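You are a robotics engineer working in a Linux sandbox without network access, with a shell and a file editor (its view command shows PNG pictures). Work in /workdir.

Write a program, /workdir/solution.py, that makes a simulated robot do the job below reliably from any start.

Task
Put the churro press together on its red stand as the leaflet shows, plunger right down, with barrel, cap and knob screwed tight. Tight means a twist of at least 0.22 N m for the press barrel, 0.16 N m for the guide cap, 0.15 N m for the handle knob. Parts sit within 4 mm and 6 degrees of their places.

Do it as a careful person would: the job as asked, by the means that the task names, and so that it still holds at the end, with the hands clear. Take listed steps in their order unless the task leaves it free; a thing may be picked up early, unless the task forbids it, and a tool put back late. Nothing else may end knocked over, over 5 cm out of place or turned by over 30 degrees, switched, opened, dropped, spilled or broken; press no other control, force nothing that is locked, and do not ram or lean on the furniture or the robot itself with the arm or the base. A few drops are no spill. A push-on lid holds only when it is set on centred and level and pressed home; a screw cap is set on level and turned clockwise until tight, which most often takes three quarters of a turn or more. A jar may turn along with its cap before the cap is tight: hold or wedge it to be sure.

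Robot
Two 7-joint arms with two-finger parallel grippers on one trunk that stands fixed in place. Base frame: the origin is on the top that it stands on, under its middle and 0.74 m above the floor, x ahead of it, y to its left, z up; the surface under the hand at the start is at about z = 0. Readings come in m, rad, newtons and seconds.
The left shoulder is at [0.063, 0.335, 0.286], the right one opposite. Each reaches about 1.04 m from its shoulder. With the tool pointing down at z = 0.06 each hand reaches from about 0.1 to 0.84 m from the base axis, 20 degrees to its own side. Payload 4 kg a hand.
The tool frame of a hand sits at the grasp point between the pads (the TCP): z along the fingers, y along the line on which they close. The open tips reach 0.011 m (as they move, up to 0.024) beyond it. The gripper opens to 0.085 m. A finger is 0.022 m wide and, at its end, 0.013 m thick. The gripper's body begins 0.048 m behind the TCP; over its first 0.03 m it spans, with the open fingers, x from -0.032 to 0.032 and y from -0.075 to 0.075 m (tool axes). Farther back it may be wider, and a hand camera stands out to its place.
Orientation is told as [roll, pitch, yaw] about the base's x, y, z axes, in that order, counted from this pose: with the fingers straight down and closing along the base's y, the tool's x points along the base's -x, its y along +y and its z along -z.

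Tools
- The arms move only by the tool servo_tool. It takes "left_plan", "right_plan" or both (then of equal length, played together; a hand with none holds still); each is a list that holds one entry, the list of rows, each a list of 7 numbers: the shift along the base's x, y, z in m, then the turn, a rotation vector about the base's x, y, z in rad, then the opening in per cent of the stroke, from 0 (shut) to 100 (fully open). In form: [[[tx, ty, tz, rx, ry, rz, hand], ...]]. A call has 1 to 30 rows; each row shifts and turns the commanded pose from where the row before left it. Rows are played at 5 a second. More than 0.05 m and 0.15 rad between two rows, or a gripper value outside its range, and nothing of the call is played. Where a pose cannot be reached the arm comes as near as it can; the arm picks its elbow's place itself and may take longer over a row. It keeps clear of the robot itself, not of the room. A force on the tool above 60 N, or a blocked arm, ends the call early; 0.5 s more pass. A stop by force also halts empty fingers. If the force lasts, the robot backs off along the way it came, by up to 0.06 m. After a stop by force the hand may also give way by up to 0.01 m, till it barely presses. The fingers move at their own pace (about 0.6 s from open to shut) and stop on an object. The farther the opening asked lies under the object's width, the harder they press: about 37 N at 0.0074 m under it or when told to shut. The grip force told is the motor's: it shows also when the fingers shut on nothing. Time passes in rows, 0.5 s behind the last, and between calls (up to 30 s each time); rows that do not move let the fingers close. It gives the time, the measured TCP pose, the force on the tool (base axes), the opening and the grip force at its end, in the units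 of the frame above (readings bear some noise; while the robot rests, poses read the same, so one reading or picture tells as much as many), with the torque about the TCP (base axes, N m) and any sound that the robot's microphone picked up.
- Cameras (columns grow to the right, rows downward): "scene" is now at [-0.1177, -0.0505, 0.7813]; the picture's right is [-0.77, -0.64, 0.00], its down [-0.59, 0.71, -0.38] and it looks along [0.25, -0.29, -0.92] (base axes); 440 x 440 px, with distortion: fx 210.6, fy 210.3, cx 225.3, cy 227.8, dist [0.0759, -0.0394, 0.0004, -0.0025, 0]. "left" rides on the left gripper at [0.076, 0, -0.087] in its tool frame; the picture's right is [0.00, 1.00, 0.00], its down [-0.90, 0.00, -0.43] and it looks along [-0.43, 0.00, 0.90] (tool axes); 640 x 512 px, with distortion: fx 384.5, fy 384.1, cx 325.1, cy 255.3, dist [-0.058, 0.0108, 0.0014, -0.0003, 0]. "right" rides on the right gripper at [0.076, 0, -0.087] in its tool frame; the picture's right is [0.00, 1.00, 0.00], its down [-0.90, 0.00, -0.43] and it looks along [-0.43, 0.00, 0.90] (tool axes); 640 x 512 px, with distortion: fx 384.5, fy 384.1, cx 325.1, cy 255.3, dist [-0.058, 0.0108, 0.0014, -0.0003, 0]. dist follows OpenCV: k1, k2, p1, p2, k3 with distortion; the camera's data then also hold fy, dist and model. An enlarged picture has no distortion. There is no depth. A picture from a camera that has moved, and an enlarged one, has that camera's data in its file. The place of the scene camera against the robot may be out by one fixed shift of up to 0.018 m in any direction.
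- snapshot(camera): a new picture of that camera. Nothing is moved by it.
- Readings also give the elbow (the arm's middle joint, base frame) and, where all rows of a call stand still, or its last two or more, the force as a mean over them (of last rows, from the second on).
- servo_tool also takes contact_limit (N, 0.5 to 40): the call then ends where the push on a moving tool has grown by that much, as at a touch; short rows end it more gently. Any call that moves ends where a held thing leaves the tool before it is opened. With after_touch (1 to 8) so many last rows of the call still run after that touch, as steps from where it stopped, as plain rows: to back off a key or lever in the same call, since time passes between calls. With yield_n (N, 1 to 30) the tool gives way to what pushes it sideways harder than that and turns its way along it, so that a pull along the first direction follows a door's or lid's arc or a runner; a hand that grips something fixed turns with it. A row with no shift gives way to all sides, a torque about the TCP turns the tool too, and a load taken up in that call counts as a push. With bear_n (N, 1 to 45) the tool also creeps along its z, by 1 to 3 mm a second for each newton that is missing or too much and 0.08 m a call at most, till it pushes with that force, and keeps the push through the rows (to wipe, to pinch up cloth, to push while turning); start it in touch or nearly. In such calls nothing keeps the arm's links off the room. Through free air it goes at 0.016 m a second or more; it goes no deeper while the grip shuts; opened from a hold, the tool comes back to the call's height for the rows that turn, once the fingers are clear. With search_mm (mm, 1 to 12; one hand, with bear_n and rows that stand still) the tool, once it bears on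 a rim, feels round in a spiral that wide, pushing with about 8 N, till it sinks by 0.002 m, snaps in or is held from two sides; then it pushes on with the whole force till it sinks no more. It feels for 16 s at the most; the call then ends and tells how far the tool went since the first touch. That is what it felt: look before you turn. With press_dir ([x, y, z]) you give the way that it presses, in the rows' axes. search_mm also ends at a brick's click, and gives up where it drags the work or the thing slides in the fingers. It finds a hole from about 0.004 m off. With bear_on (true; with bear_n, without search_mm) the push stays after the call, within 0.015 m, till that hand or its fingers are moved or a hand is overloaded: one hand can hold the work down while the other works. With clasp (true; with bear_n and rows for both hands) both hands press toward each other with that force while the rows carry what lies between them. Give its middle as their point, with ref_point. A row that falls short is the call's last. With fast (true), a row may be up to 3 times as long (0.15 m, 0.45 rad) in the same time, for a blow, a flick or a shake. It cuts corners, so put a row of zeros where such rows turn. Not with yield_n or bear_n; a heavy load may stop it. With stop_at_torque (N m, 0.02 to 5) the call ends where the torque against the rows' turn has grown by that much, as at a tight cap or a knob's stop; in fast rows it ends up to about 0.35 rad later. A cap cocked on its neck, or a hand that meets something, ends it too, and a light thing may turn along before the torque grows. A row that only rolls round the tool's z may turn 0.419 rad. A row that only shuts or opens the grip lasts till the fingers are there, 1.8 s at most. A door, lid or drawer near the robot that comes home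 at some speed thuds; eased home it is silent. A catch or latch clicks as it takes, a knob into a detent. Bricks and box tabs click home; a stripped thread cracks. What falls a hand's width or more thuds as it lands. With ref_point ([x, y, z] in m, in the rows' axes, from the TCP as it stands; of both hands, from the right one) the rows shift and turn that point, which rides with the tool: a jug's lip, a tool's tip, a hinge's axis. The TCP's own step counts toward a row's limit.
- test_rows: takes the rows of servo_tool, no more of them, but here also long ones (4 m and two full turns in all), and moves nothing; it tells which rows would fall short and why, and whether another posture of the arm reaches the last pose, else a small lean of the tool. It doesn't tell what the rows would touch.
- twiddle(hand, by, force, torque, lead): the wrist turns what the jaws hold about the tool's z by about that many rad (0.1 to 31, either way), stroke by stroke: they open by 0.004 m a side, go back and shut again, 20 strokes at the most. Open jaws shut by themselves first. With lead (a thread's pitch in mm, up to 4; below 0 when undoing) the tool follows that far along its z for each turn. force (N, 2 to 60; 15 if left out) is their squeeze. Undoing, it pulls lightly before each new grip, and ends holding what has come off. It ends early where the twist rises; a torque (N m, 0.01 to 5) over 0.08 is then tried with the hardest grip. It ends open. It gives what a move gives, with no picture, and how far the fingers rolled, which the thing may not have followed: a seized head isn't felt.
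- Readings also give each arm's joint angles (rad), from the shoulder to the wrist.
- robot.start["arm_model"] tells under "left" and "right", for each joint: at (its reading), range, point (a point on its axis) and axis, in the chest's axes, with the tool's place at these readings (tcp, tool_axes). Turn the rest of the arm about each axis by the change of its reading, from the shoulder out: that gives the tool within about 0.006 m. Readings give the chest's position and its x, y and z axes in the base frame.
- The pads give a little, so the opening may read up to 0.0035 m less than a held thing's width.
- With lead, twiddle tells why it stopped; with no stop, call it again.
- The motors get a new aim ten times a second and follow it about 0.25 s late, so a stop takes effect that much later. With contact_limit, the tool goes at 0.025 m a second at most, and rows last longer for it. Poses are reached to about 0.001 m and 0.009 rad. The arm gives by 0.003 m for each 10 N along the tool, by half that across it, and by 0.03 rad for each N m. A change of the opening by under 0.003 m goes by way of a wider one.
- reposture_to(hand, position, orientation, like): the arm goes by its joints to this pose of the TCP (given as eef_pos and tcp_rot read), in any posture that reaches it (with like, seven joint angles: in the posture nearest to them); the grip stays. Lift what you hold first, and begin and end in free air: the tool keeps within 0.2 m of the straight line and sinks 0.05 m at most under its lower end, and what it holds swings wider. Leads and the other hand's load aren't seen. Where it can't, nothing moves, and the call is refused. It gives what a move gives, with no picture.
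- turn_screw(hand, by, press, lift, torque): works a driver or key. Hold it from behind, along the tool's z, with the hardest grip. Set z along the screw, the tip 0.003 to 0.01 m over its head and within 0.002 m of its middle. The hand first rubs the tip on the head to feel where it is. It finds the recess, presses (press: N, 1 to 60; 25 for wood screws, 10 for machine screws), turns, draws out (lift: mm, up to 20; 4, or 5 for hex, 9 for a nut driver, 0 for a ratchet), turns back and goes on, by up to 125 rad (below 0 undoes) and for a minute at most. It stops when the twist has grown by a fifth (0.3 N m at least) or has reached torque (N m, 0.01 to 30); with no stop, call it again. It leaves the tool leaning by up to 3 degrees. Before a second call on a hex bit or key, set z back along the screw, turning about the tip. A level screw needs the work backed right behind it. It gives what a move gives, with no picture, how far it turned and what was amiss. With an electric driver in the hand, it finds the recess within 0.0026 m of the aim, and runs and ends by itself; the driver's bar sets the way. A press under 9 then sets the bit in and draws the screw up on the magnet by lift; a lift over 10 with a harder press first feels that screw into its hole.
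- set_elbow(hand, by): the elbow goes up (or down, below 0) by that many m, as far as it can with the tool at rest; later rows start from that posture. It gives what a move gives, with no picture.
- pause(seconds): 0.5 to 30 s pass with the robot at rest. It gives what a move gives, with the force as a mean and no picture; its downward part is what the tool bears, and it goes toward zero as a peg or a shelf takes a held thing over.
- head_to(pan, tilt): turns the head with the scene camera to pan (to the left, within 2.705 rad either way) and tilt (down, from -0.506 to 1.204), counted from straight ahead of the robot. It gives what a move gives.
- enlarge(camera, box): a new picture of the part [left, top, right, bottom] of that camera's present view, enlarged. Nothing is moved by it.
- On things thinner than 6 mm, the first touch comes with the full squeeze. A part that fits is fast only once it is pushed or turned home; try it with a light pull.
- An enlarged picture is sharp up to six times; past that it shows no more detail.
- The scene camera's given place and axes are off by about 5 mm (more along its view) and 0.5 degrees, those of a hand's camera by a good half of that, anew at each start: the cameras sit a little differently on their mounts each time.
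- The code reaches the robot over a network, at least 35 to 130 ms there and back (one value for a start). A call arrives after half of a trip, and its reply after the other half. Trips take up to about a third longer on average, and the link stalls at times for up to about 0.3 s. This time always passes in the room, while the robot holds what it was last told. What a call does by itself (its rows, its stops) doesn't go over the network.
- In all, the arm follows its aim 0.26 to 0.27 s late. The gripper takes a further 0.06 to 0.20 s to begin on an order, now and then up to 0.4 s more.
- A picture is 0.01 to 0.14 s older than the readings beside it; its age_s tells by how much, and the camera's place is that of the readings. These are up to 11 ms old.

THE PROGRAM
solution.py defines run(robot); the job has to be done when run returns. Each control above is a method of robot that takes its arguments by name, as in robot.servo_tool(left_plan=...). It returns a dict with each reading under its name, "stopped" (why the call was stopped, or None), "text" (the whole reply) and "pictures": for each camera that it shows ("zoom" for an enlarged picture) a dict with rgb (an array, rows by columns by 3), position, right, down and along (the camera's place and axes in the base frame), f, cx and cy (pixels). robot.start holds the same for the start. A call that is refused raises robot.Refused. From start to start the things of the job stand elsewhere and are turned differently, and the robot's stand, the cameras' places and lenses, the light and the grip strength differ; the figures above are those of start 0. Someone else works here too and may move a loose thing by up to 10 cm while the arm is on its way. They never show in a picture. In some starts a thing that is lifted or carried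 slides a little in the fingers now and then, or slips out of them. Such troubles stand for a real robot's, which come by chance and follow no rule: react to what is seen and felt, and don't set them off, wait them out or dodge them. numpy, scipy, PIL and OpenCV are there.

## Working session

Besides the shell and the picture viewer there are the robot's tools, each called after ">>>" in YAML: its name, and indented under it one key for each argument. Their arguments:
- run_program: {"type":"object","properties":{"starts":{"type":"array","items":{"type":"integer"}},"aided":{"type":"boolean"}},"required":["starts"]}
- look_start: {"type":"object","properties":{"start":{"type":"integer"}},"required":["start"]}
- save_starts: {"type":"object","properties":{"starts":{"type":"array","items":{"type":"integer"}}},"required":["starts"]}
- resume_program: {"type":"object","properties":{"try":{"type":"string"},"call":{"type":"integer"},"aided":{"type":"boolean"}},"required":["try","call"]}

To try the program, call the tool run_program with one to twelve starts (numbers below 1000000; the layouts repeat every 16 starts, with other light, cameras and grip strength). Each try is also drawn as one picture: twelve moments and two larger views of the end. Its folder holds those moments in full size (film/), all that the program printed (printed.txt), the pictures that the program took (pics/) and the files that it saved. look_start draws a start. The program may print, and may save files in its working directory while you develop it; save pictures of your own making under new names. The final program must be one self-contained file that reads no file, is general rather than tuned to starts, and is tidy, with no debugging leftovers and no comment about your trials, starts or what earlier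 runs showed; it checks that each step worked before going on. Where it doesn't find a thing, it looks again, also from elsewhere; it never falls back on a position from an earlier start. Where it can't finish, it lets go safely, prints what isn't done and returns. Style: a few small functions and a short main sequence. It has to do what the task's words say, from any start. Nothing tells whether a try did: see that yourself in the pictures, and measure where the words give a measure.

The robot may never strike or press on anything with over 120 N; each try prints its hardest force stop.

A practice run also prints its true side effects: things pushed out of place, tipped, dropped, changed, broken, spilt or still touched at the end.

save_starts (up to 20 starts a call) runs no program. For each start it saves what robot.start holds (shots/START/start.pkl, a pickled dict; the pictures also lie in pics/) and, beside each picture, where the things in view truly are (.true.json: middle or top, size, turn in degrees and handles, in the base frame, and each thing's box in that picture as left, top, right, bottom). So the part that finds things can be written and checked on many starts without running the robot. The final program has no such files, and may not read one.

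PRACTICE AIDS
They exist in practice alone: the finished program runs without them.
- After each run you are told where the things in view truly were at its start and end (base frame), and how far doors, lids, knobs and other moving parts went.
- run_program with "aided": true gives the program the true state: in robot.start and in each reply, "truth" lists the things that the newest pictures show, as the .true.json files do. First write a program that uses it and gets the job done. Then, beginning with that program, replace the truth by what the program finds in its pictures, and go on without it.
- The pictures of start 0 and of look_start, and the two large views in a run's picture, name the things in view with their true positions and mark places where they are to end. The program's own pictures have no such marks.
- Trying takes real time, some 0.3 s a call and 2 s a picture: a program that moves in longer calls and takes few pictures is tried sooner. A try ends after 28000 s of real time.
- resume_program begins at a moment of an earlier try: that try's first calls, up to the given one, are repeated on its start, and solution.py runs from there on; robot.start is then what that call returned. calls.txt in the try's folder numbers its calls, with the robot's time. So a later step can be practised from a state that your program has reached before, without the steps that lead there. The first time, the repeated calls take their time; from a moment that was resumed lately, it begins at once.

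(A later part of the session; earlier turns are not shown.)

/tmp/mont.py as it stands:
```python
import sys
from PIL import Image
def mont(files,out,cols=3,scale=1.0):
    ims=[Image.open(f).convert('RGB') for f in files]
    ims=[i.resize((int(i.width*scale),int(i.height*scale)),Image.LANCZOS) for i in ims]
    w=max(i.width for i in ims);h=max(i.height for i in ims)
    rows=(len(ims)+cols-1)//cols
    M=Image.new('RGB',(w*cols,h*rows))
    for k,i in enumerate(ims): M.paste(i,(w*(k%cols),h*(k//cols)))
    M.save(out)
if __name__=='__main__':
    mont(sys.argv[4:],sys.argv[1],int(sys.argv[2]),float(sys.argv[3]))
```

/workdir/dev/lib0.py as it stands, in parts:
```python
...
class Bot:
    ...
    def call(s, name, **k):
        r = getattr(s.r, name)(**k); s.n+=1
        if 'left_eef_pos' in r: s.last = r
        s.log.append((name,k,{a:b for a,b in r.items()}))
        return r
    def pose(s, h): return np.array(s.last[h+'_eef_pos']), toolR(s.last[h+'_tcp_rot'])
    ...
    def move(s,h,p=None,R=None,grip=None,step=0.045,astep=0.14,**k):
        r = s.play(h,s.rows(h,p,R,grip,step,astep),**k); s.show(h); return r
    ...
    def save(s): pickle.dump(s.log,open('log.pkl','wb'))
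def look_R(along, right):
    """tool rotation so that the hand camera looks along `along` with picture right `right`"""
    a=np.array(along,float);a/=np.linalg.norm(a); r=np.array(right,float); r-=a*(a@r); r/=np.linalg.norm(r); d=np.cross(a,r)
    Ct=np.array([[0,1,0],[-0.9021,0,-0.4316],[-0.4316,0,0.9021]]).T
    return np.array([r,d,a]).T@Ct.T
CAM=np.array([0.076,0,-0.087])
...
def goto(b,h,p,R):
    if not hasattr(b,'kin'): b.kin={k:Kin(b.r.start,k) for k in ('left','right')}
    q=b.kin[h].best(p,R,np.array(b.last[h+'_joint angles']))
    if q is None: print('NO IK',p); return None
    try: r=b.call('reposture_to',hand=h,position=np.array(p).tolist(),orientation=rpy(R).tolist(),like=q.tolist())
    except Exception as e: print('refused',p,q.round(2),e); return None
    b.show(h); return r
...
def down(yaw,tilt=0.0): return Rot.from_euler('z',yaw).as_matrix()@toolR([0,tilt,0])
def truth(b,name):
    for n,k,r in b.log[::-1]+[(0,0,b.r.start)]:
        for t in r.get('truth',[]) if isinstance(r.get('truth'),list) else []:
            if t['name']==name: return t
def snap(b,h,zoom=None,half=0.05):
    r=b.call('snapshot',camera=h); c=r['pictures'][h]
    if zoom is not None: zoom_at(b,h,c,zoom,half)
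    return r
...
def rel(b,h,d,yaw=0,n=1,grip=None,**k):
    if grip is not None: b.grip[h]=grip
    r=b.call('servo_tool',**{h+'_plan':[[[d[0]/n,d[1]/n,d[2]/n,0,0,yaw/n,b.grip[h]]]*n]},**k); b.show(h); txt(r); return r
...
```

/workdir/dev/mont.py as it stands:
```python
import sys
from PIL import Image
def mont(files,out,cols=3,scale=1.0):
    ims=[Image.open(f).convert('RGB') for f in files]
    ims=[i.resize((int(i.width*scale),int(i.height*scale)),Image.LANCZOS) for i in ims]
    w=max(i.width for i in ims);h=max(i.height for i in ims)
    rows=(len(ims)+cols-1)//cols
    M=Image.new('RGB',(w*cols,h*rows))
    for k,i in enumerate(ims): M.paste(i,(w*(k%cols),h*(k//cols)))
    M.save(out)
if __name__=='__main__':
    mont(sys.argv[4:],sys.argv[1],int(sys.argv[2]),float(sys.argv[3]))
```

```bash
cd /workdir; for r in 007_start5 008_start5 009_start5; do echo == $r; grep -n -i 'STOP\|heard\|left the\|slip' runs/$r/printed.txt | cut -c1-250 | head -12; done; sed -n '/^def run/,$p' runs/007_start5/solution.py | head -50; cut -c1-200 runs/008_start5/printed.txt | head -20;  ls runs/016_start12/pics | head -30
```

```text
== 007_start5
11:   | right joints allow a turn about the tool's z of: [4.538, -5.236] | stopped in row 5 (right hand): the force on the tool changed by as much as was asked; the commanded pose now lies on the row's line, as far along as the tool got
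26:   | right joints allow a turn about the tool's z of: [2.618, -3.491] | stopped in row 4 (right hand): the force on the tool changed by as much as was asked; the commanded pose now lies on the row's line, as far along as the tool got
== 008_start5
12:   | fingers rolled: 0.0 | strokes: 0 | stopped: the jaws are shut, and hold nothing
15:   | fingers rolled: 0.0 | strokes: 0 | stopped: the jaws are shut, and hold nothing
== 009_start5
12:   | fingers rolled: 0.0 | strokes: 0 | stopped: the jaws are shut, and hold nothing
15:   | fingers rolled: 0.0 | strokes: 0 | stopped: the jaws are shut, and hold nothing
def run(robot):
    b=Bot(robot); h='right'
    print(str(robot.start['truth'])[:300])
    ring=np.array([0.158,-0.55])
    noz=[0.223,-0.779]
    Y=-1.57+3.14
    goto(b,h,[*noz,0.2],down(Y))
    b.move(h,[*noz,0.10],down(Y),grip=80)
    snap(b,h,[*noz,.04])
    z=0.040+tip(0.045)
    b.move(h,[*noz,z],down(Y),step=0.02)
    rel(b,h,[0,0,0],grip=0)
    b.move(h,[*noz,0.19],down(Y))
    snap(b,h,[*noz,0.19-.02])
    b.move(h,[*ring,0.19],down(Y))
    b.move(h,[*ring,0.16],down(Y))
    snap(b,h,[*ring,0.11],0.06)
    rel(b,h,[0,0,-0.06],n=6,contact_limit=4)
    snap(b,h,[*ring,0.1],0.06)
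    rel(b,h,[0,0,0],grip=80)
    b.move(h,[*ring,0.16],down(Y))
    snap(b,h,[*ring,0.1],0.06)
    print(truth(b,'star nozzle'))
    b.move(h,[*ring,0.24],down(Y))
    bar=[0,-0.719]
    b.move(h,[*bar,0.22],down(Y),grip=100)
    b.move(h,[*bar,0.16],down(Y),grip=100)
    snap(b,h,[*bar,.115])
    b.move(h,[*bar,0.10],down(Y),step=0.02)
    rel(b,h,[0,0,0],grip=0)
    b.move(h,[*bar,0.24],down(Y))
    snap(b,h)
    b.move(h,[*ring,0.24],down(Y))
    b.move(h,[*ring,0.22],down(Y))
    snap(b,h,[*ring,0.11],0.06)
    rel(b,h,[0,0,-0.05],n=6,contact_limit=4)
    snap(b,h,[*ring,0.1],0.06)
    print(truth(b,'press barrel'))
    b.save()
1 right t 31.5 [0.0146, -0.6982, 0.1711] [0.002, 0.003, 1.564] F [-0.1, -0.4, -0.1] T [0.05, 0.0, -0.02] w 0.0001 g 24.1 q [-1.466, 0.321, 0.295, 1.97, -0.12, 0.864, 0.246]
2 right t 33.0 [0.0144, -0.6981, 0.1606] [0.002, 0.002, 1.564] F [0.4, 0.7, -0.2] T [-0.01, 0.06, 0.02] w 0.0001 g 24.2 q [-1.468, 0.339, 0.293, 1.986, -0.129, 0.831, 0.255]
   | right joints allow a turn about the tool's z of: [4.538, -4.189]
3 right t 34.8 [0.0146, -0.6981, 0.1477] [-0.002, 0.003, 0.764] F [0.2, -0.5, -0.3] T [-0.03, -0.02, 0.01] w 0.0001 g 24.3 q [-1.321, 0.379, 0.492, 2.012, -0.244, 0.805, -0.424]
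   | right joints allow a turn about the tool's z of: [3.665, -5.061]
4 right t 36.6 [0.0146, -0.698, 0.1363] [0.0, 0.002, -0.032] F [-0.5, -0.4, 0.0] T [-0.01, 0.0, 0.01] w 0.0001 g 23.9 q [-1.175, 0.438, 0.702, 2.03, -0.386, 0.805, -1.073]
   | right joints allow a turn about the tool's z of: [2.793, -5.76]
5 right t 38.4 [0.0149, -0.6985, 0.1244] [-0.002, 0.003, -0.838] F [0.1, 0.0, 0.1] T [-0.01, 0.0, -0.02] w 0.0001 g 24.1 q [-1.038, 0.527, 0.915, 2.047, -0.562, 0.836, -1.7]
   | right joints allow a turn about the tool's z of: [1.92, -6.283]
{'name': 'press barrel', 'centre': [-0.017, -0.817, 0.027], 'size': [0.054, 0.054, 0.115], 'yaw': 168.0, 'tilt': 90, 'foot_top_z': [-0.005, 0.059]}
7 right t 40.5 [0.0147, -0.6985, 0.1245] [-0.002, 0.004, -0.836] F [0.1, 0.0, -0.6] T [-0.01, -0.01, 0.0] w 0.0001 g 24.4 q [-1.04, 0.527, 0.913, 2.047, -0.56, 0.836, -1.696]
   | fingers rolled: 0.0 | strokes: 0 | stopped: the jaws are shut, and hold nothing
{'name': 'press barrel', 'centre': [-0.017, -0.817, 0.027], 'size': [0.054, 0.054, 0.115], 'yaw': 168.0, 'tilt': 90, 'foot_top_z': [-0.005, 0.059]}
9 right t 42.6 [0.0147, -0.6985, 0.1245] [-0.002, 0.004, -0.836] F [0.4, -0.5, -0.1] T [0.02, -0.01, -0.01] w 0.0001 g 24.8 q [-1.04, 0.527, 0.913, 2.047, -0.56, 0.836, -1.696]
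   | fingers rolled: 0.0 | strokes: 0 | stopped: the jaws are shut, and hold nothing
{'name': 'press barrel', 'centre': [-0.017, -0.817, 0.027], 'size': [0.054, 0.054, 0.115], 'yaw': 168.0, 'tilt': 90, 'foot_top_z': [-0.005, 0.059]}
226_zoom.json
226_zoom.png
230_left.json
230_left.png
232_left.json
232_left.png
234_left.json
234_left.png
235_right.json
235_right.png
236_scene.json
236_scene.png
239_left.json
239_left.png
240_zoom.json
240_zoom.png
243_left.json
243_left.png
244_zoom.json
244_zoom.png
247_left.json
247_left.png
248_zoom.json
248_zoom.png
251_left.json
251_left.png
252_zoom.json
252_zoom.png
253_right.json
253_right.png
```

```bash
cd /workdir; ls runs/006_start13/pics | grep png | wc -l; python3 dev/mont.py /tmp/m.png 4 0.65 $(ls runs/006_start13/pics/*.png | head -20)
```

```text
27
```

View /tmp/m.png

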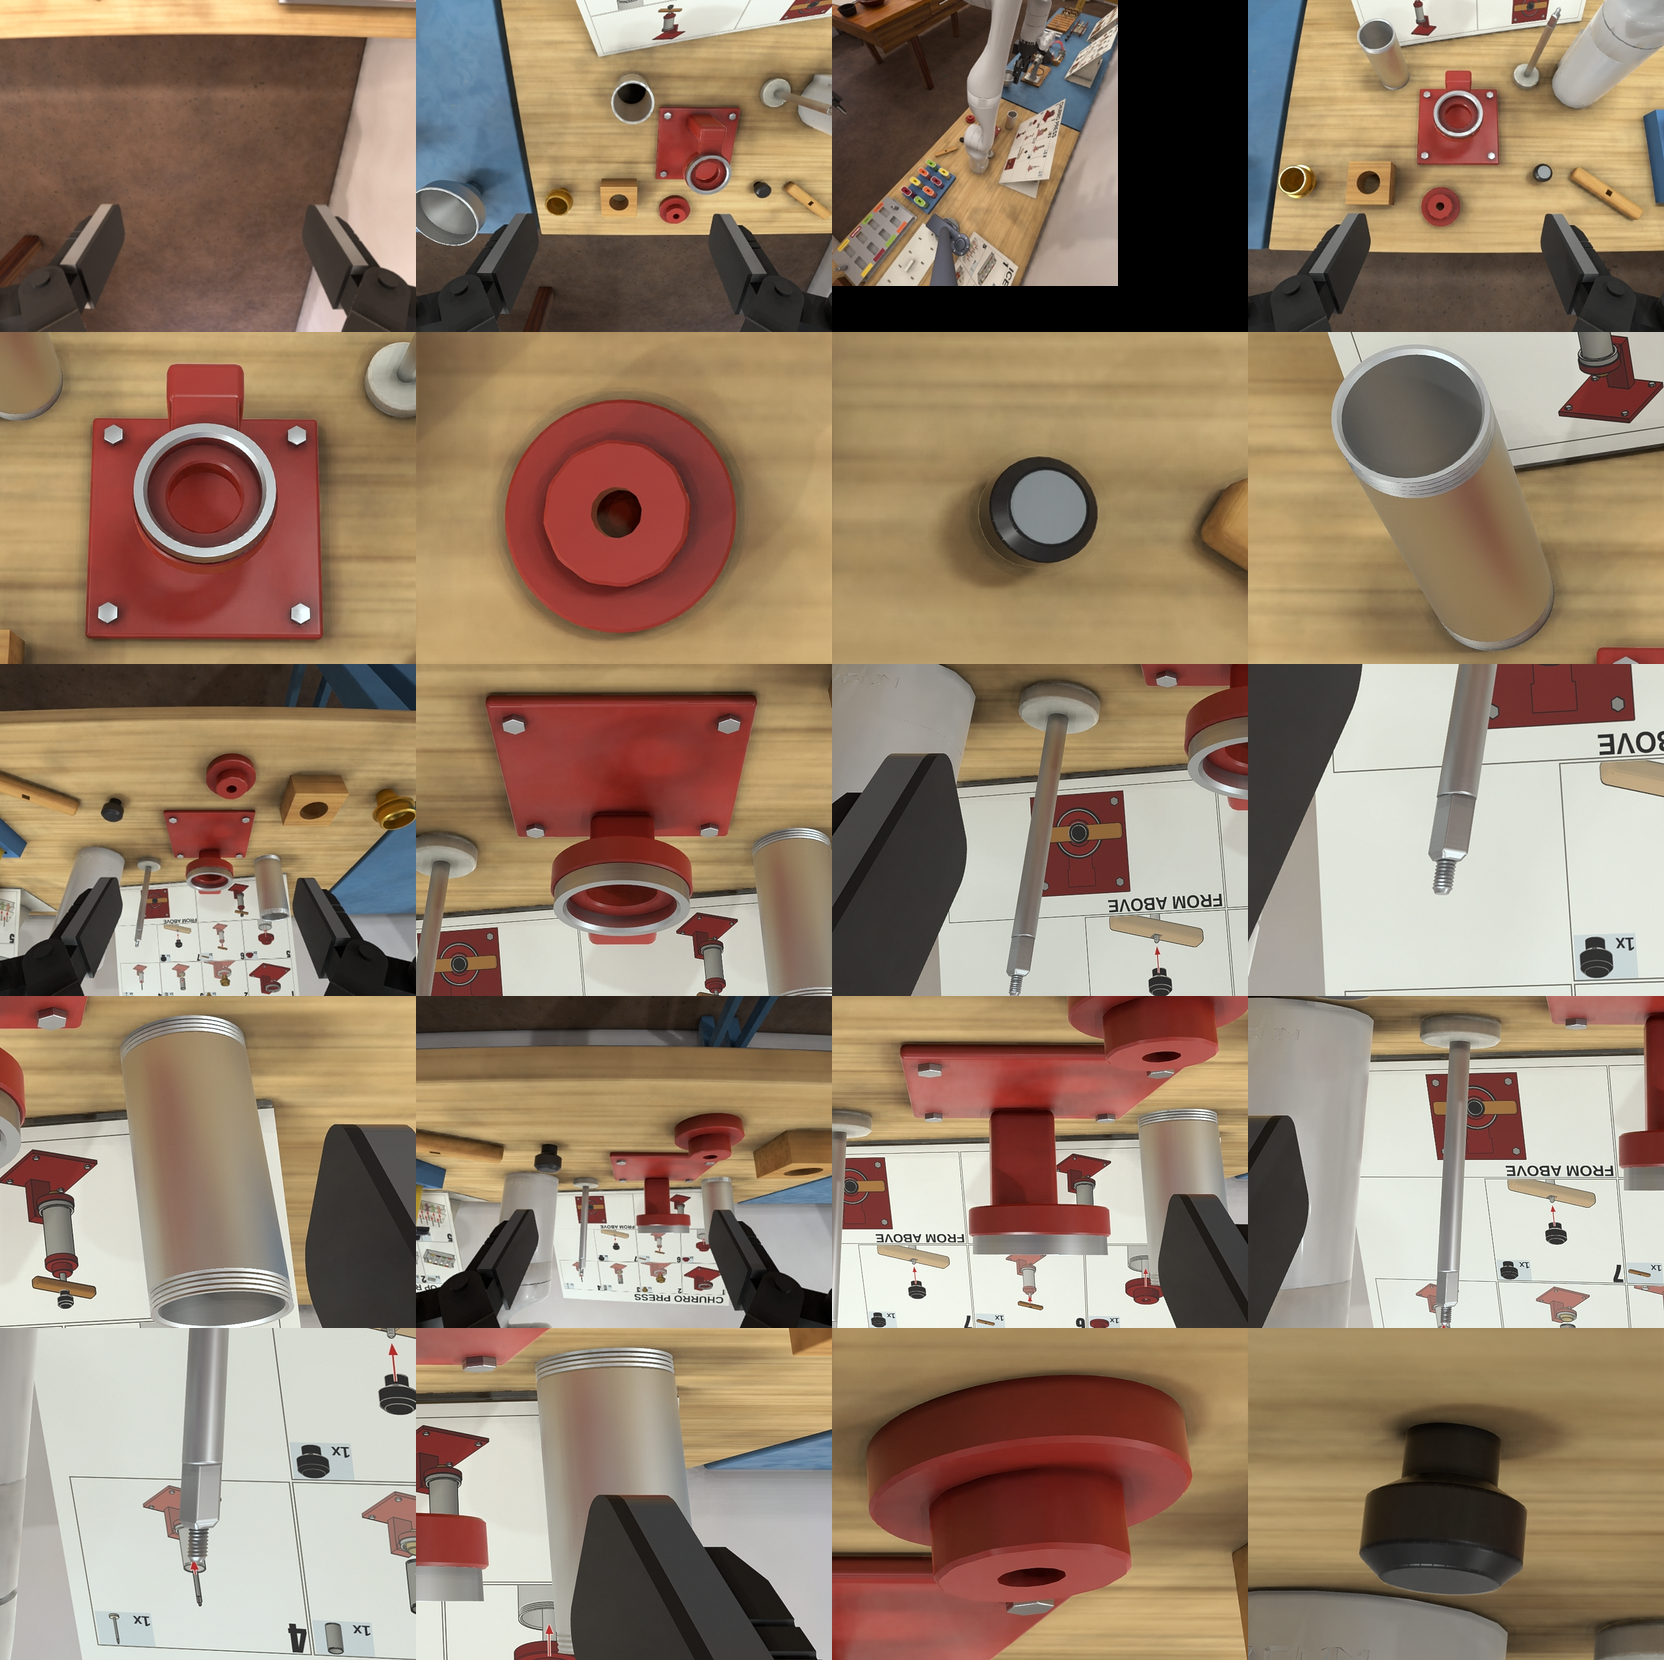

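```bash
cd /workdir; cat > /tmp/body.py <<'E'
def run(robot):
    import time
    b=Bot(robot); h='right'; L='left'
    Bot.show=lambda s,h:print(s.n,s.last['time_s'],s.last[h+'_eef_pos'],s.last[h+'_joint angles'])
    S=np.array([0.063,-0.335,0])
    p,R=b.pose(L); b.move(L,[p[0],p[1],0.42]); b.move(L,[0.45,0.25,0.42])
    p,R=b.pose(h); b.move(h,[p[0],p[1],0.40])
    azs=[-100,-62,-24,14,52]
    for az in np.radians(azs):
        p=S+[0.36*np.cos(az),0.36*np.sin(az),0.40]
        goto(b,h,p,down(az+np.pi)); snap(b,h)
    b.call('snapshot',camera='scene')
    rest=truth(b,'nozzle rest'); 
    ring=np.array([0.158,-0.55]) if rest['centre'][1]<-0.6 else np.array([0.208,-0.25 if rest['centre'][1]>-0.4 else -0.30])
    az=np.arctan2(*(ring-S[:2])[::-1])
    for q7 in (1.5,0,-1.5):
        goto(b,h,[*ring,0.24],down(az+np.pi+q7)); snap(b,h)
    goto(b,h,[0.42,-0.335,0.40],down(np.pi))
    if abs(robot.start['head pan, tilt'][0]+0.87)<0.12:
        cp=np.array([0.45,0.03,0.47]); d=np.array([0.42,-0.335,0.47])-cp; Rl=look_R(d,np.cross(d,[0,0,1]))
        goto(b,L,cp-Rl@CAM,Rl); b.call('snapshot',camera=L)
        goto(b,h,[0.42,-0.335,0.40],down(1.5*np.pi)); b.call('snapshot',camera=L)
        rel(b,h,[0,0,0],grip=0); b.call('snapshot',camera=L)
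    b.save()
E
cat dev/kin.py dev/lib0.py /tmp/body.py > solution.py
```

```text
(no output)
```

>>> run_program:
  starts: [16,17,18,21,22,28]
  aided: true

```text
start 16: the program ran to its end; ended at 49 s after 27 calls; force stops 0; side effects: none; picture: runs/018_start16/film.png
truly, at the start (base frame, m): star nozzle middle [0.187, -0.552, 0.025], turned -80.0 degrees; plunger middle [0.173, -0.093, 0.083], turned -79.0 degrees; cross handle middle [0.322, -0.342, 0.01], turned 139.0 degrees; press barrel middle [0.122, -0.45, 0.058], turned 87.0 degrees; guide cap middle [0.303, -0.164, 0.015], turned 110.0 degrees; handle knob middle [0.209, -0.016, 0.015], turned -11.0 degrees; hopper middle [0.293, -0.74, 0.048], turned 90.0 degrees; lime mould middle [0.288, 0.067, 0.053], turned 90.0 degrees; nozzle rest middle [0.298, -0.44, 0.017], turned 90.0 degrees; mamey mould middle [0.288, 0.119, 0.053], turned 90.0 degrees; pineapple mould middle [0.208, 0.067, 0.053], turned 90.0 degrees; pineapple mould middle [0.288, 0.171, 0.053], turned 90.0 degrees
truly, at the end (base frame, m): star nozzle middle [0.187, -0.552, 0.025], turned -80.0 degrees; plunger middle [0.173, -0.093, 0.083], turned -79.0 degrees; cross handle middle [0.322, -0.342, 0.01], turned 139.0 degrees; press barrel middle [0.122, -0.45, 0.058], turned 87.0 degrees; guide cap middle [0.303, -0.164, 0.015], turned 110.0 degrees; handle knob middle [0.209, -0.016, 0.015], turned -11.0 degrees; hibiscus mould middle [0.288, 0.223, 0.053], turned 90.0 degrees; pineapple mould middle [0.288, 0.171, 0.053], turned 90.0 degrees; nozzle rest middle [0.298, -0.44, 0.017], turned 90.0 degrees; mamey mould middle [0.288, 0.119, 0.053], turned 90.0 degrees; lime mould middle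 [0.208, 0.223, 0.053], turned 90.0 degrees; lime mould middle [0.288, 0.067, 0.053], turned 90.0 degrees; mamey mould middle [0.208, 0.171, 0.053], turned 90.0 degrees
1 0.8 [0.4546, -0.0699, 0.4202] [0.806, 0.702, 0.068, 0.469, -0.049, 1.97, 2.368]
2 3.2 [0.4491, 0.2512, 0.4202] [0.312, 0.199, 0.155, 1.274, -0.033, 1.672, 2.978]
3 4.2 [0.1705, -0.6619, 0.401] [-0.963, 0.077, 0.321, 1.48, -0.024, 1.585, -1.857]
4 10.4 [0.0006, -0.6894, 0.3994] [-1.688, 0.119, 0.061, 1.436, -0.009, 1.59, -0.002]
6 12.9 [0.2322, -0.653, 0.3999] [-1.096, 0.124, -0.014, 1.428, 0.002, 1.59, -0.003]
8 15.6 [0.3919, -0.4814, 0.4] [-0.422, 0.119, 0.012, 1.433, -0.002, 1.588, 0.014]
10 18.1 [0.4129, -0.2473, 0.3996] [0.147, 0.119, -0.096, 1.435, 0.014, 1.592, 0.007]
12 20.7 [0.2843, -0.0505, 0.4004] [0.822, 0.106, -0.079, 1.447, 0.007, 1.588, 0.01]
15 26.1 [0.2081, -0.2999, 0.2399] [0.216, -0.321, 0.021, 2.339, 0.003, 1.124, 1.534]
17 31.3 [0.2084, -0.3001, 0.2397] [0.166, -0.314, -0.017, 2.335, -0.005, 1.126, 0.061]
19 36.5 [0.2079, -0.3003, 0.2395] [0.161, -0.321, -0.017, 2.339, -0.009, 1.122, -1.433]
21 41.6 [0.4196, -0.3352, 0.3999] [-0.01, 0.11, 0.007, 1.443, 0.0, 1.59, 0.016]
refused [ 0.44088408 -0.0809103   0.4389896 ] [ 0.32  0.76  0.    1.94 -1.97  1.88  2.69] it found no way there; nothing moved
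23 47.1 [0.4201, -0.3348, 0.4] [-0.017, 0.11, 0.0, 1.443, -0.002, 1.588, 1.587]
25 48.6 [0.4201, -0.3348, 0.3997] [-0.017, 0.11, 0.0, 1.443, -0.002, 1.588, 1.585]
   | right joints allow a turn about the tool's z of: [4.712, -1.396]

start 17: the program ran to its end; ended at 45 s after 21 calls; force stops 0; side effects: none; picture: runs/018_start17/film.png
truly, at the start (base frame, m): star nozzle middle [0.046, -0.711, 0.025], turned -167.0 degrees; plunger middle [0.011, -0.474, 0.083], turned -127.0 degrees; cross handle middle [0.203, -0.346, 0.01], turned 149.0 degrees; press barrel middle [0.15, -0.719, 0.058], turned -167.0 degrees; guide cap middle [0.316, -0.351, 0.015], turned 2.0 degrees; handle knob middle [0.285, -0.539, 0.015], turned 19.0 degrees; hibiscus mould middle [0.238, -0.027, 0.053], turned 90.0 degrees; pineapple mould middle [0.238, -0.079, 0.053], turned 90.0 degrees; mamey mould middle [0.238, -0.131, 0.053], turned 90.0 degrees; nozzle rest middle [0.248, -0.69, 0.017], turned 90.0 degrees; lime mould middle [0.238, -0.183, 0.053], turned 90.0 degrees
truly, at the end (base frame, m): star nozzle middle [0.046, -0.711, 0.025], turned -167.0 degrees; plunger middle [0.011, -0.474, 0.083], turned -127.0 degrees; cross handle middle [0.203, -0.346, 0.01], turned 149.0 degrees; press barrel middle [0.15, -0.719, 0.058], turned -167.0 degrees; guide cap middle [0.316, -0.351, 0.015], turned 2.0 degrees; handle knob middle [0.285, -0.539, 0.015], turned 19.0 degrees; lime mould middle [0.238, -0.183, 0.053], turned 90.0 degrees; mamey mould middle [0.238, -0.131, 0.053], turned 90.0 degrees
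1 1.6 [0.5431, -0.0155, 0.4034] [0.611, 0.845, -0.059, 0.241, 0.049, 2.051, 2.513]
2 4.0 [0.449, 0.2504, 0.4194] [0.187, 0.197, -0.009, 1.278, -0.003, 1.662, 2.944]
3 4.8 [0.3554, -0.5159, 0.4006] [-0.103, 0.077, 0.513, 1.487, -0.038, 1.587, -2.525]
4 12.8 [0.0, -0.6897, 0.3999] [-1.682, 0.122, 0.068, 1.429, -0.01, 1.595, 0.005]
6 15.4 [0.2326, -0.6528, 0.4] [-1.082, 0.124, 0.003, 1.429, -0.002, 1.59, 0.005]
8 17.9 [0.3916, -0.4808, 0.4002] [-0.422, 0.119, 0.007, 1.435, 0.003, 1.588, 0.01]
10 20.5 [0.4124, -0.2475, 0.3998] [0.22, 0.115, -0.007, 1.436, 0.002, 1.592, 0.016]
12 23.0 [0.2838, -0.0511, 0.4] [0.787, 0.105, -0.12, 1.45, 0.012, 1.585, 0.003]
15 29.1 [0.1579, -0.5502, 0.2401] [-1.065, -0.08, 0.091, 2.169, 0.005, 1.051, 1.503]
17 34.4 [0.1582, -0.5501, 0.2396] [-1.121, -0.077, 0.037, 2.168, 0.0, 1.051, 0.007]
19 39.7 [0.158, -0.5501, 0.24] [-1.18, -0.077, -0.016, 2.166, -0.005, 1.051, -1.487]
21 45.0 [0.4202, -0.3347, 0.3999] [-0.079, 0.112, -0.075, 1.442, 0.01, 1.588, 0.003]

start 18: the program ran to its end; ended at 45 s after 21 calls; force stops 0; side effects: none; picture: runs/018_start18/film.png
truly, at the start (base frame, m): star nozzle middle [0.248, -0.553, 0.025], turned -5.0 degrees; plunger middle [0.17, -0.119, 0.083], turned -136.0 degrees; cross handle middle [0.339, -0.274, 0.01], turned -59.0 degrees; guide cap middle [0.295, -0.128, 0.015], turned 80.0 degrees; handle knob middle [0.055, -0.149, 0.015], turned 161.0 degrees; lime mould middle [0.288, 0.067, 0.053], turned 90.0 degrees; nozzle rest middle [0.298, -0.44, 0.017], turned 90.0 degrees; hopper middle [0.293, -0.74, 0.048], turned 90.0 degrees; mamey mould middle [0.288, 0.119, 0.053], turned 90.0 degrees; pineapple mould middle [0.288, 0.171, 0.053], turned 90.0 degrees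; pineapple mould middle [0.208, 0.067, 0.053], turned 90.0 degrees
truly, at the end (base frame, m): star nozzle middle [0.248, -0.553, 0.025], turned -5.0 degrees; plunger middle [0.17, -0.119, 0.083], turned -136.0 degrees; cross handle middle [0.339, -0.274, 0.01], turned -59.0 degrees; press barrel middle [0.166, -0.493, 0.058], turned 116.0 degrees; guide cap middle [0.295, -0.128, 0.015], turned 80.0 degrees; handle knob middle [0.055, -0.149, 0.015], turned 161.0 degrees; hibiscus mould middle [0.288, 0.223, 0.053], turned 90.0 degrees; pineapple mould middle [0.288, 0.171, 0.053], turned 90.0 degrees; nozzle rest middle [0.298, -0.44, 0.017], turned 90.0 degrees; mamey mould middle [0.288, 0.119, 0.053], turned 90.0 degrees; lime mould middle [0.208, 0.223, 0.053], turned 90.0 degrees; lime mould middle [0.288, 0.067, 0.053], turned 90.0 degrees; mamey mould middle [0.208, 0.171, 0.053], turned 90.0 degrees
1 1.4 [0.5354, -0.0918, 0.3452] [0.714, 1.018, -0.272, 0.075, 0.26, 2.049, 2.405]
2 4.5 [0.4498, 0.2524, 0.4201] [-0.054, 0.22, -0.332, 1.258, 0.07, 1.672, 2.88]
3 5.3 [0.3806, -0.5324, 0.4009] [-0.159, 0.157, 0.499, 1.403, -0.075, 1.6, -2.491]
4 13.3 [0.0002, -0.6899, 0.4003] [-1.649, 0.119, 0.106, 1.433, -0.014, 1.592, 0.01]
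6 16.0 [0.2323, -0.6528, 0.3999] [-1.056, 0.122, 0.033, 1.429, -0.003, 1.592, 0.003]
8 18.6 [0.3921, -0.4811, 0.3995] [-0.459, 0.122, -0.033, 1.431, 0.003, 1.588, 0.007]
10 21.2 [0.4122, -0.2477, 0.4] [0.178, 0.115, -0.058, 1.438, 0.007, 1.59, 0.009]
12 23.8 [0.2842, -0.0514, 0.3998] [0.84, 0.106, -0.058, 1.449, 0.007, 1.588, 0.01]
15 29.3 [0.208, -0.3005, 0.2403] [0.232, -0.323, 0.033, 2.339, 0.009, 1.126, 1.527]
17 34.6 [0.2082, -0.3003, 0.2398] [0.166, -0.319, -0.009, 2.339, -0.009, 1.122, 0.072]
19 39.9 [0.2079, -0.3, 0.2397] [0.15, -0.319, -0.026, 2.337, -0.01, 1.124, -1.436]
21 45.1 [0.4196, -0.3355, 0.4] [-0.016, 0.108, 0.005, 1.445, -0.002, 1.59, 0.023]

start 21: the program ran to its end; ended at 41 s after 21 calls; force stops 0; side effects: none; picture: runs/018_start21/film.png
truly, at the start (base frame, m): star nozzle middle [0.223, -0.779, 0.025], turned 51.0 degrees; plunger middle [-0.015, -0.563, 0.083], turned -66.0 degrees; cross handle middle [0.266, -0.446, 0.01], turned -108.0 degrees; press barrel middle [-0.001, -0.719, 0.058], turned -93.0 degrees; guide cap middle [0.274, -0.298, 0.015], turned -58.0 degrees; handle knob middle [0.137, -0.434, 0.015], turned 54.0 degrees; hibiscus mould middle [0.238, -0.027, 0.053], turned 90.0 degrees; pineapple mould middle [0.238, -0.079, 0.053], turned 90.0 degrees; leaflet middle [-0.206, -0.601, 0.133], turned 93.0 degrees; mamey mould middle [0.238, -0.131, 0.053], turned 90.0 degrees; nozzle rest middle [0.248, -0.69, 0.017], turned 90.0 degrees; lime mould middle [0.238, -0.183, 0.053], turned 90.0 degrees; lime mould middle [0.158, -0.027, 0.053], turned 90.0 degrees; mamey mould middle [0.158, -0.079, 0.053], turned 90.0 degrees; hibiscus mould middle [0.158, -0.131, 0.053], turned 90.0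 degrees; mould holder middle [0.198, -0.105, 0.016], turned 90.0 degrees
truly, at the end (base frame, m): star nozzle middle [0.223, -0.779, 0.025], turned 51.0 degrees; plunger middle [-0.015, -0.563, 0.083], turned -66.0 degrees; cross handle middle [0.266, -0.446, 0.01], turned -108.0 degrees; press barrel middle [-0.001, -0.719, 0.058], turned -93.0 degrees; guide cap middle [0.274, -0.298, 0.015], turned -58.0 degrees; handle knob middle [0.137, -0.434, 0.015], turned 54.0 degrees; lime mould middle [0.238, -0.183, 0.053], turned 90.0 degrees; mamey mould middle [0.238, -0.131, 0.053], turned 90.0 degrees
1 1.0 [0.459, -0.0166, 0.4204] [0.63, 0.581, -0.218, 0.705, 0.124, 1.862, 2.367]
2 3.0 [0.4505, 0.2495, 0.4196] [0.066, 0.211, -0.176, 1.262, 0.035, 1.67, 2.906]
3 3.8 [0.0617, -0.6758, 0.3999] [-1.428, 0.07, 0.157, 1.489, -0.01, 1.581, -1.559]
4 9.1 [0.0005, -0.6896, 0.3996] [-1.663, 0.119, 0.084, 1.435, -0.007, 1.59, 0.0]
6 11.7 [0.2325, -0.6528, 0.4002] [-1.066, 0.124, 0.017, 1.428, 0.0, 1.592, 0.002]
8 14.2 [0.3918, -0.4812, 0.4002] [-0.483, 0.119, -0.061, 1.433, 0.009, 1.587, 0.003]
10 16.7 [0.4119, -0.2474, 0.3997] [0.195, 0.115, -0.042, 1.438, 0.01, 1.59, 0.009]
12 19.3 [0.2845, -0.0507, 0.3998] [0.857, 0.106, -0.033, 1.449, 0.0, 1.588, 0.017]
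15 25.3 [0.1577, -0.5497, 0.24] [-1.07, -0.077, 0.086, 2.166, 0.003, 1.054, 1.497]
17 30.5 [0.158, -0.5497, 0.2395] [-1.122, -0.079, 0.031, 2.169, 0.003, 1.049, -0.003]
19 35.8 [0.158, -0.5494, 0.24] [-1.182, -0.075, -0.026, 2.166, 0.002, 1.052, -1.497]
21 41.1 [0.42, -0.3353, 0.4001] [-0.103, 0.113, -0.098, 1.44, 0.01, 1.592, 0.005]

start 22: the program ran to its end; ended at 44 s after 21 calls; force stops 0; side effects: none; picture: runs/018_start22/film.png
truly, at the start (base frame, m): star nozzle middle [0.281, -0.48, 0.026], turned -32.0 degrees; plunger middle [0.078, -0.151, 0.083], turned 73.0 degrees; cross handle middle [0.354, -0.405, 0.01], turned -85.0 degrees; press barrel middle [0.176, -0.425, 0.058], turned -162.0 degrees; guide cap middle [0.321, -0.199, 0.015], turned 157.0 degrees; handle knob middle [0.223, -0.16, 0.015], turned 178.0 degrees; nozzle rest middle [0.279, -0.427, 0.017], turned 107.0 degrees; lime mould middle [0.288, 0.067, 0.053], turned 90.0 degrees; mamey mould middle [0.288, 0.119, 0.053], turned 90.0 degrees; hopper middle [0.293, -0.74, 0.048], turned 90.0 degrees; pineapple mould middle [0.208, 0.067, 0.053], turned 90.0 degrees; pineapple mould middle [0.288, 0.171, 0.053], turned 90.0 degrees; hibiscus mould middle [0.208, 0.119, 0.053], turned 90.0 degrees
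truly, at the end (base frame, m): star nozzle middle [0.281, -0.48, 0.026], turned -32.0 degrees; plunger middle [0.078, -0.151, 0.083], turned 73.0 degrees; cross handle middle [0.354, -0.405, 0.01], turned -85.0 degrees; press barrel middle [0.176, -0.425, 0.058], turned -162.0 degrees; guide cap middle [0.321, -0.199, 0.015], turned 157.0 degrees; handle knob middle [0.223, -0.16, 0.015], turned 178.0 degrees; hibiscus mould middle [0.288, 0.223, 0.053], turned 90.0 degrees; pineapple mould middle [0.288, 0.171, 0.053], turned 90.0 degrees; nozzle rest middle [0.279, -0.427, 0.017], turned 107.0 degrees; mamey mould middle [0.288, 0.119, 0.053], turned 90.0 degrees; lime mould middle [0.288, 0.067, 0.053], turned 90.0 degrees; lime mould middle [0.208, 0.223, 0.053], turned 90.0 degrees; mamey mould middle [0.208, 0.171, 0.053], turned 90.0 degrees
1 0.9 [0.457, -0.0446, 0.4198] [0.77, 0.634, 0.051, 0.599, -0.033, 1.909, 2.402]
2 3.7 [0.452, 0.2492, 0.4224] [0.307, 0.208, 0.143, 1.253, -0.03, 1.682, 2.972]
3 4.5 [0.4147, -0.5006, 0.4005] [0.047, 0.202, 0.648, 1.365, -0.122, 1.613, -2.557]
4 12.7 [0.0003, -0.6898, 0.4003] [-1.686, 0.12, 0.065, 1.431, -0.012, 1.592, 0.002]
6 15.3 [0.2323, -0.6529, 0.3997] [-1.094, 0.124, -0.016, 1.428, 0.005, 1.59, -0.007]
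8 17.9 [0.3921, -0.4806, 0.4001] [-0.44, 0.122, -0.014, 1.429, 0.005, 1.592, 0.007]
10 20.4 [0.4121, -0.2471, 0.3997] [0.15, 0.117, -0.096, 1.436, 0.017, 1.59, 0.0]
12 23.1 [0.2844, -0.0507, 0.4001] [0.785, 0.112, -0.122, 1.442, 0.016, 1.592, 0.003]
15 28.5 [0.2077, -0.2996, 0.24] [0.244, -0.326, 0.035, 2.34, 0.01, 1.122, 1.517]
17 33.8 [0.2082, -0.3001, 0.2398] [0.162, -0.319, -0.014, 2.337, -0.009, 1.122, 0.065]
19 39.0 [0.2082, -0.3001, 0.2397] [0.164, -0.321, -0.016, 2.339, -0.007, 1.122, -1.436]
21 44.2 [0.4202, -0.335, 0.3997] [0.051, 0.108, 0.082, 1.447, -0.012, 1.588, 0.031]

start 28: the program ran to its end; ended at 52 s after 27 calls; force stops 0; side effects: none; picture: runs/018_start28/film.png
truly, at the start (base frame, m): star nozzle middle [0.149, -0.723, 0.025], turned 166.0 degrees; plunger middle [0.008, -0.508, 0.083], turned 168.0 degrees; cross handle middle [0.331, -0.574, 0.01], turned -103.0 degrees; press barrel middle [0.026, -0.653, 0.058], turned -148.0 degrees; guide cap middle [0.266, -0.357, 0.015], turned 43.0 degrees; hibiscus mould middle [0.238, -0.027, 0.053], turned 90.0 degrees; pineapple mould middle [0.238, -0.079, 0.053], turned 90.0 degrees; mamey mould middle [0.238, -0.131, 0.053], turned 90.0 degrees; nozzle rest middle [0.248, -0.69, 0.017], turned 90.0 degrees; lime mould middle [0.238, -0.183, 0.053], turned 90.0 degrees; lime mould middle [0.158, -0.027, 0.053], turned 90.0 degrees; mamey mould middle [0.158, -0.079, 0.053], turned 90.0 degrees; hibiscus mould middle [0.158, -0.131, 0.053], turned 90.0 degrees; mould holder middle [0.198, -0.105, 0.016], turned 90.0 degrees
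truly, at the end (base frame, m): star nozzle middle [0.149, -0.723, 0.025], turned 166.0 degrees; plunger middle [0.008, -0.508, 0.083], turned 168.0 degrees; cross handle middle [0.331, -0.574, 0.01], turned -103.0 degrees; press barrel middle [0.026, -0.653, 0.058], turned -148.0 degrees; guide cap middle [0.266, -0.357, 0.015], turned 43.0 degrees; handle knob middle [0.185, -0.414, 0.015], turned 152.0 degrees; lime mould middle [0.238, -0.183, 0.053], turned 90.0 degrees; mamey mould middle [0.238, -0.131, 0.053], turned 90.0 degrees
1 1.1 [0.4575, -0.0392, 0.419] [0.782, 0.616, 0.106, 0.632, -0.065, 1.894, 2.424]
2 3.1 [0.4499, 0.2489, 0.4201] [0.346, 0.201, 0.195, 1.272, -0.044, 1.67, 2.983]
3 4.1 [0.4105, -0.4958, 0.4005] [0.168, 0.199, 0.787, 1.386, -0.14, 1.611, -2.538]
4 12.2 [0.0003, -0.6896, 0.3999] [-1.627, 0.117, 0.133, 1.435, -0.017, 1.59, 0.014]
6 14.8 [0.2324, -0.6523, 0.3999] [-1.108, 0.122, -0.028, 1.429, 0.003, 1.588, -0.007]
8 17.3 [0.3922, -0.481, 0.4002] [-0.431, 0.119, -0.005, 1.433, 0.003, 1.588, 0.01]
10 19.9 [0.4123, -0.2477, 0.4004] [0.216, 0.115, -0.009, 1.436, 0.0, 1.592, 0.016]
12 22.5 [0.2842, -0.0512, 0.3999] [0.794, 0.106, -0.108, 1.449, 0.01, 1.588, 0.003]
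15 28.6 [0.1577, -0.5502, 0.24] [-1.037, -0.08, 0.113, 2.169, 0.009, 1.052, 1.496]
17 33.8 [0.1578, -0.5503, 0.2397] [-1.094, -0.077, 0.056, 2.168, 0.007, 1.051, -0.007]
19 39.1 [0.1579, -0.55, 0.2401] [-1.155, -0.08, 0.002, 2.168, 0.002, 1.049, -1.497]
21 44.4 [0.4196, -0.3347, 0.3998] [-0.031, 0.108, -0.019, 1.445, 0.005, 1.587, 0.007]
refused [ 0.44088408 -0.0809103   0.4389896 ] [ 0.32  0.76  0.    1.94 -1.97  1.88  2.69] it found no way there; nothing moved
23 50.0 [0.4197, -0.3349, 0.3995] [-0.047, 0.108, -0.033, 1.447, 0.002, 1.585, 1.583]
25 51.8 [0.4197, -0.3349, 0.3995] [-0.047, 0.108, -0.033, 1.447, 0.002, 1.585, 1.583]
   | right joints allow a turn about the tool's z of: [4.712, -1.396]
```

```bash
cd /workdir; ls -la --time-style=full-iso runs/0{18,19,20,21,22,23}*/printed.txt; cat runs/018*/printed.txt
```

```text
-rw-r--r-- 1 agent agent 1367 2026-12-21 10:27:45.552341343 +0000 runs/018_start16/printed.txt
-rw-r--r-- 1 agent agent  998 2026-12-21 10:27:26.244341531 +0000 runs/018_start17/printed.txt
-rw-r--r-- 1 agent agent  999 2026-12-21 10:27:42.216341376 +0000 runs/018_start18/printed.txt
-rw-r--r-- 1 agent agent  995 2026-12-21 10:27:23.256341560 +0000 runs/018_start21/printed.txt
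-rw-r--r-- 1 agent agent 1004 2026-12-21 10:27:26.572341528 +0000 runs/018_start22/printed.txt
-rw-r--r-- 1 agent agent 1375 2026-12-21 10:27:37.328341423 +0000 runs/018_start28/printed.txt
1 0.8 [0.4546, -0.0699, 0.4202] [0.806, 0.702, 0.068, 0.469, -0.049, 1.97, 2.368]
2 3.2 [0.4491, 0.2512, 0.4202] [0.312, 0.199, 0.155, 1.274, -0.033, 1.672, 2.978]
3 4.2 [0.1705, -0.6619, 0.401] [-0.963, 0.077, 0.321, 1.48, -0.024, 1.585, -1.857]
4 10.4 [0.0006, -0.6894, 0.3994] [-1.688, 0.119, 0.061, 1.436, -0.009, 1.59, -0.002]
6 12.9 [0.2322, -0.653, 0.3999] [-1.096, 0.124, -0.014, 1.428, 0.002, 1.59, -0.003]
8 15.6 [0.3919, -0.4814, 0.4] [-0.422, 0.119, 0.012, 1.433, -0.002, 1.588, 0.014]
10 18.1 [0.4129, -0.2473, 0.3996] [0.147, 0.119, -0.096, 1.435, 0.014, 1.592, 0.007]
12 20.7 [0.2843, -0.0505, 0.4004] [0.822, 0.106, -0.079, 1.447, 0.007, 1.588, 0.01]
15 26.1 [0.2081, -0.2999, 0.2399] [0.216, -0.321, 0.021, 2.339, 0.003, 1.124, 1.534]
17 31.3 [0.2084, -0.3001, 0.2397] [0.166, -0.314, -0.017, 2.335, -0.005, 1.126, 0.061]
19 36.5 [0.2079, -0.3003, 0.2395] [0.161, -0.321, -0.017, 2.339, -0.009, 1.122, -1.433]
21 41.6 [0.4196, -0.3352, 0.3999] [-0.01, 0.11, 0.007, 1.443, 0.0, 1.59, 0.016]
refused [ 0.44088408 -0.0809103   0.4389896 ] [ 0.32  0.76  0.    1.94 -1.97  1.88  2.69] it found no way there; nothing moved
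23 47.1 [0.4201, -0.3348, 0.4] [-0.017, 0.11, 0.0, 1.443, -0.002, 1.588, 1.587]
25 48.6 [0.4201, -0.3348, 0.3997] [-0.017, 0.11, 0.0, 1.443, -0.002, 1.588, 1.585]
   | right joints allow a turn about the tool's z of: [4.712, -1.396]
1 1.6 [0.5431, -0.0155, 0.4034] [0.611, 0.845, -0.059, 0.241, 0.049, 2.051, 2.513]
2 4.0 [0.449, 0.2504, 0.4194] [0.187, 0.197, -0.009, 1.278, -0.003, 1.662, 2.944]
3 4.8 [0.3554, -0.5159, 0.4006] [-0.103, 0.077, 0.513, 1.487, -0.038, 1.587, -2.525]
4 12.8 [0.0, -0.6897, 0.3999] [-1.682, 0.122, 0.068, 1.429, -0.01, 1.595, 0.005]
6 15.4 [0.2326, -0.6528, 0.4] [-1.082, 0.124, 0.003, 1.429, -0.002, 1.59, 0.005]
8 17.9 [0.3916, -0.4808, 0.4002] [-0.422, 0.119, 0.007, 1.435, 0.003, 1.588, 0.01]
10 20.5 [0.4124, -0.2475, 0.3998] [0.22, 0.115, -0.007, 1.436, 0.002, 1.592, 0.016]
12 23.0 [0.2838, -0.0511, 0.4] [0.787, 0.105, -0.12, 1.45, 0.012, 1.585, 0.003]
15 29.1 [0.1579, -0.5502, 0.2401] [-1.065, -0.08, 0.091, 2.169, 0.005, 1.051, 1.503]
17 34.4 [0.1582, -0.5501, 0.2396] [-1.121, -0.077, 0.037, 2.168, 0.0, 1.051, 0.007]
19 39.7 [0.158, -0.5501, 0.24] [-1.18, -0.077, -0.016, 2.166, -0.005, 1.051, -1.487]
21 45.0 [0.4202, -0.3347, 0.3999] [-0.079, 0.112, -0.075, 1.442, 0.01, 1.588, 0.003]
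1 1.4 [0.5354, -0.0918, 0.3452] [0.714, 1.018, -0.272, 0.075, 0.26, 2.049, 2.405]
2 4.5 [0.4498, 0.2524, 0.4201] [-0.054, 0.22, -0.332, 1.258, 0.07, 1.672, 2.88]
3 5.3 [0.3806, -0.5324, 0.4009] [-0.159, 0.157, 0.499, 1.403, -0.075, 1.6, -2.491]
4 13.3 [0.0002, -0.6899, 0.4003] [-1.649, 0.119, 0.106, 1.433, -0.014, 1.592, 0.01]
6 16.0 [0.2323, -0.6528, 0.3999] [-1.056, 0.122, 0.033, 1.429, -0.003, 1.592, 0.003]
8 18.6 [0.3921, -0.4811, 0.3995] [-0.459, 0.122, -0.033, 1.431, 0.003, 1.588, 0.007]
10 21.2 [0.4122, -0.2477, 0.4] [0.178, 0.115, -0.058, 1.438, 0.007, 1.59, 0.009]
12 23.8 [0.2842, -0.0514, 0.3998] [0.84, 0.106, -0.058, 1.449, 0.007, 1.588, 0.01]
15 29.3 [0.208, -0.3005, 0.2403] [0.232, -0.323, 0.033, 2.339, 0.009, 1.126, 1.527]
17 34.6 [0.2082, -0.3003, 0.2398] [0.166, -0.319, -0.009, 2.339, -0.009, 1.122, 0.072]
19 39.9 [0.2079, -0.3, 0.2397] [0.15, -0.319, -0.026, 2.337, -0.01, 1.124, -1.436]
21 45.1 [0.4196, -0.3355, 0.4] [-0.016, 0.108, 0.005, 1.445, -0.002, 1.59, 0.023]
1 1.0 [0.459, -0.0166, 0.4204] [0.63, 0.581, -0.218, 0.705, 0.124, 1.862, 2.367]
2 3.0 [0.4505, 0.2495, 0.4196] [0.066, 0.211, -0.176, 1.262, 0.035, 1.67, 2.906]
3 3.8 [0.0617, -0.6758, 0.3999] [-1.428, 0.07, 0.157, 1.489, -0.01, 1.581, -1.559]
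4 9.1 [0.0005, -0.6896, 0.3996] [-1.663, 0.119, 0.084, 1.435, -0.007, 1.59, 0.0]
6 11.7 [0.2325, -0.6528, 0.4002] [-1.066, 0.124, 0.017, 1.428, 0.0, 1.592, 0.002]
8 14.2 [0.3918, -0.4812, 0.4002] [-0.483, 0.119, -0.061, 1.433, 0.009, 1.587, 0.003]
10 16.7 [0.4119, -0.2474, 0.3997] [0.195, 0.115, -0.042, 1.438, 0.01, 1.59, 0.009]
12 19.3 [0.2845, -0.0507, 0.3998] [0.857, 0.106, -0.033, 1.449, 0.0, 1.588, 0.017]
15 25.3 [0.1577, -0.5497, 0.24] [-1.07, -0.077, 0.086, 2.166, 0.003, 1.054, 1.497]
17 30.5 [0.158, -0.5497, 0.2395] [-1.122, -0.079, 0.031, 2.169, 0.003, 1.049, -0.003]
19 35.8 [0.158, -0.5494, 0.24] [-1.182, -0.075, -0.026, 2.166, 0.002, 1.052, -1.497]
21 41.1 [0.42, -0.3353, 0.4001] [-0.103, 0.113, -0.098, 1.44, 0.01, 1.592, 0.005]
1 0.9 [0.457, -0.0446, 0.4198] [0.77, 0.634, 0.051, 0.599, -0.033, 1.909, 2.402]
2 3.7 [0.452, 0.2492, 0.4224] [0.307, 0.208, 0.143, 1.253, -0.03, 1.682, 2.972]
3 4.5 [0.4147, -0.5006, 0.4005] [0.047, 0.202, 0.648, 1.365, -0.122, 1.613, -2.557]
4 12.7 [0.0003, -0.6898, 0.4003] [-1.686, 0.12, 0.065, 1.431, -0.012, 1.592, 0.002]
6 15.3 [0.2323, -0.6529, 0.3997] [-1.094, 0.124, -0.016, 1.428, 0.005, 1.59, -0.007]
8 17.9 [0.3921, -0.4806, 0.4001] [-0.44, 0.122, -0.014, 1.429, 0.005, 1.592, 0.007]
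10 20.4 [0.4121, -0.2471, 0.3997] [0.15, 0.117, -0.096, 1.436, 0.017, 1.59, 0.0]
12 23.1 [0.2844, -0.0507, 0.4001] [0.785, 0.112, -0.122, 1.442, 0.016, 1.592, 0.003]
15 28.5 [0.2077, -0.2996, 0.24] [0.244, -0.326, 0.035, 2.34, 0.01, 1.122, 1.517]
17 33.8 [0.2082, -0.3001, 0.2398] [0.162, -0.319, -0.014, 2.337, -0.009, 1.122, 0.065]
19 39.0 [0.2082, -0.3001, 0.2397] [0.164, -0.321, -0.016, 2.339, -0.007, 1.122, -1.436]
21 44.2 [0.4202, -0.335, 0.3997] [0.051, 0.108, 0.082, 1.447, -0.012, 1.588, 0.031]
1 1.1 [0.4575, -0.0392, 0.419] [0.782, 0.616, 0.106, 0.632, -0.065, 1.894, 2.424]
2 3.1 [0.4499, 0.2489, 0.4201] [0.346, 0.201, 0.195, 1.272, -0.044, 1.67, 2.983]
3 4.1 [0.4105, -0.4958, 0.4005] [0.168, 0.199, 0.787, 1.386, -0.14, 1.611, -2.538]
4 12.2 [0.0003, -0.6896, 0.3999] [-1.627, 0.117, 0.133, 1.435, -0.017, 1.59, 0.014]
6 14.8 [0.2324, -0.6523, 0.3999] [-1.108, 0.122, -0.028, 1.429, 0.003, 1.588, -0.007]
8 17.3 [0.3922, -0.481, 0.4002] [-0.431, 0.119, -0.005, 1.433, 0.003, 1.588, 0.01]
10 19.9 [0.4123, -0.2477, 0.4004] [0.216, 0.115, -0.009, 1.436, 0.0, 1.592, 0.016]
12 22.5 [0.2842, -0.0512, 0.3999] [0.794, 0.106, -0.108, 1.449, 0.01, 1.588, 0.003]
15 28.6 [0.1577, -0.5502, 0.24] [-1.037, -0.08, 0.113, 2.169, 0.009, 1.052, 1.496]
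17 33.8 [0.1578, -0.5503, 0.2397] [-1.094, -0.077, 0.056, 2.168, 0.007, 1.051, -0.007]
19 39.1 [0.1579, -0.55, 0.2401] [-1.155, -0.08, 0.002, 2.168, 0.002, 1.049, -1.497]
21 44.4 [0.4196, -0.3347, 0.3998] [-0.031, 0.108, -0.019, 1.445, 0.005, 1.587, 0.007]
refused [ 0.44088408 -0.0809103   0.4389896 ] [ 0.32  0.76  0.    1.94 -1.97  1.88  2.69] it found no way there; nothing moved
23 50.0 [0.4197, -0.3349, 0.3995] [-0.047, 0.108, -0.033, 1.447, 0.002, 1.585, 1.583]
25 51.8 [0.4197, -0.3349, 0.3995] [-0.047, 0.108, -0.033, 1.447, 0.002, 1.585, 1.583]
   | right joints allow a turn about the tool's z of: [4.712, -1.396]ls: cannot access 'runs/019*/printed.txt': No such file or directory
ls: cannot access 'runs/020*/printed.txt': No such file or directory
ls: cannot access 'runs/021*/printed.txt': No such file or directory
ls: cannot access 'runs/022*/printed.txt': No such file or directory
ls: cannot access 'runs/023*/printed.txt': No such file or directory
```

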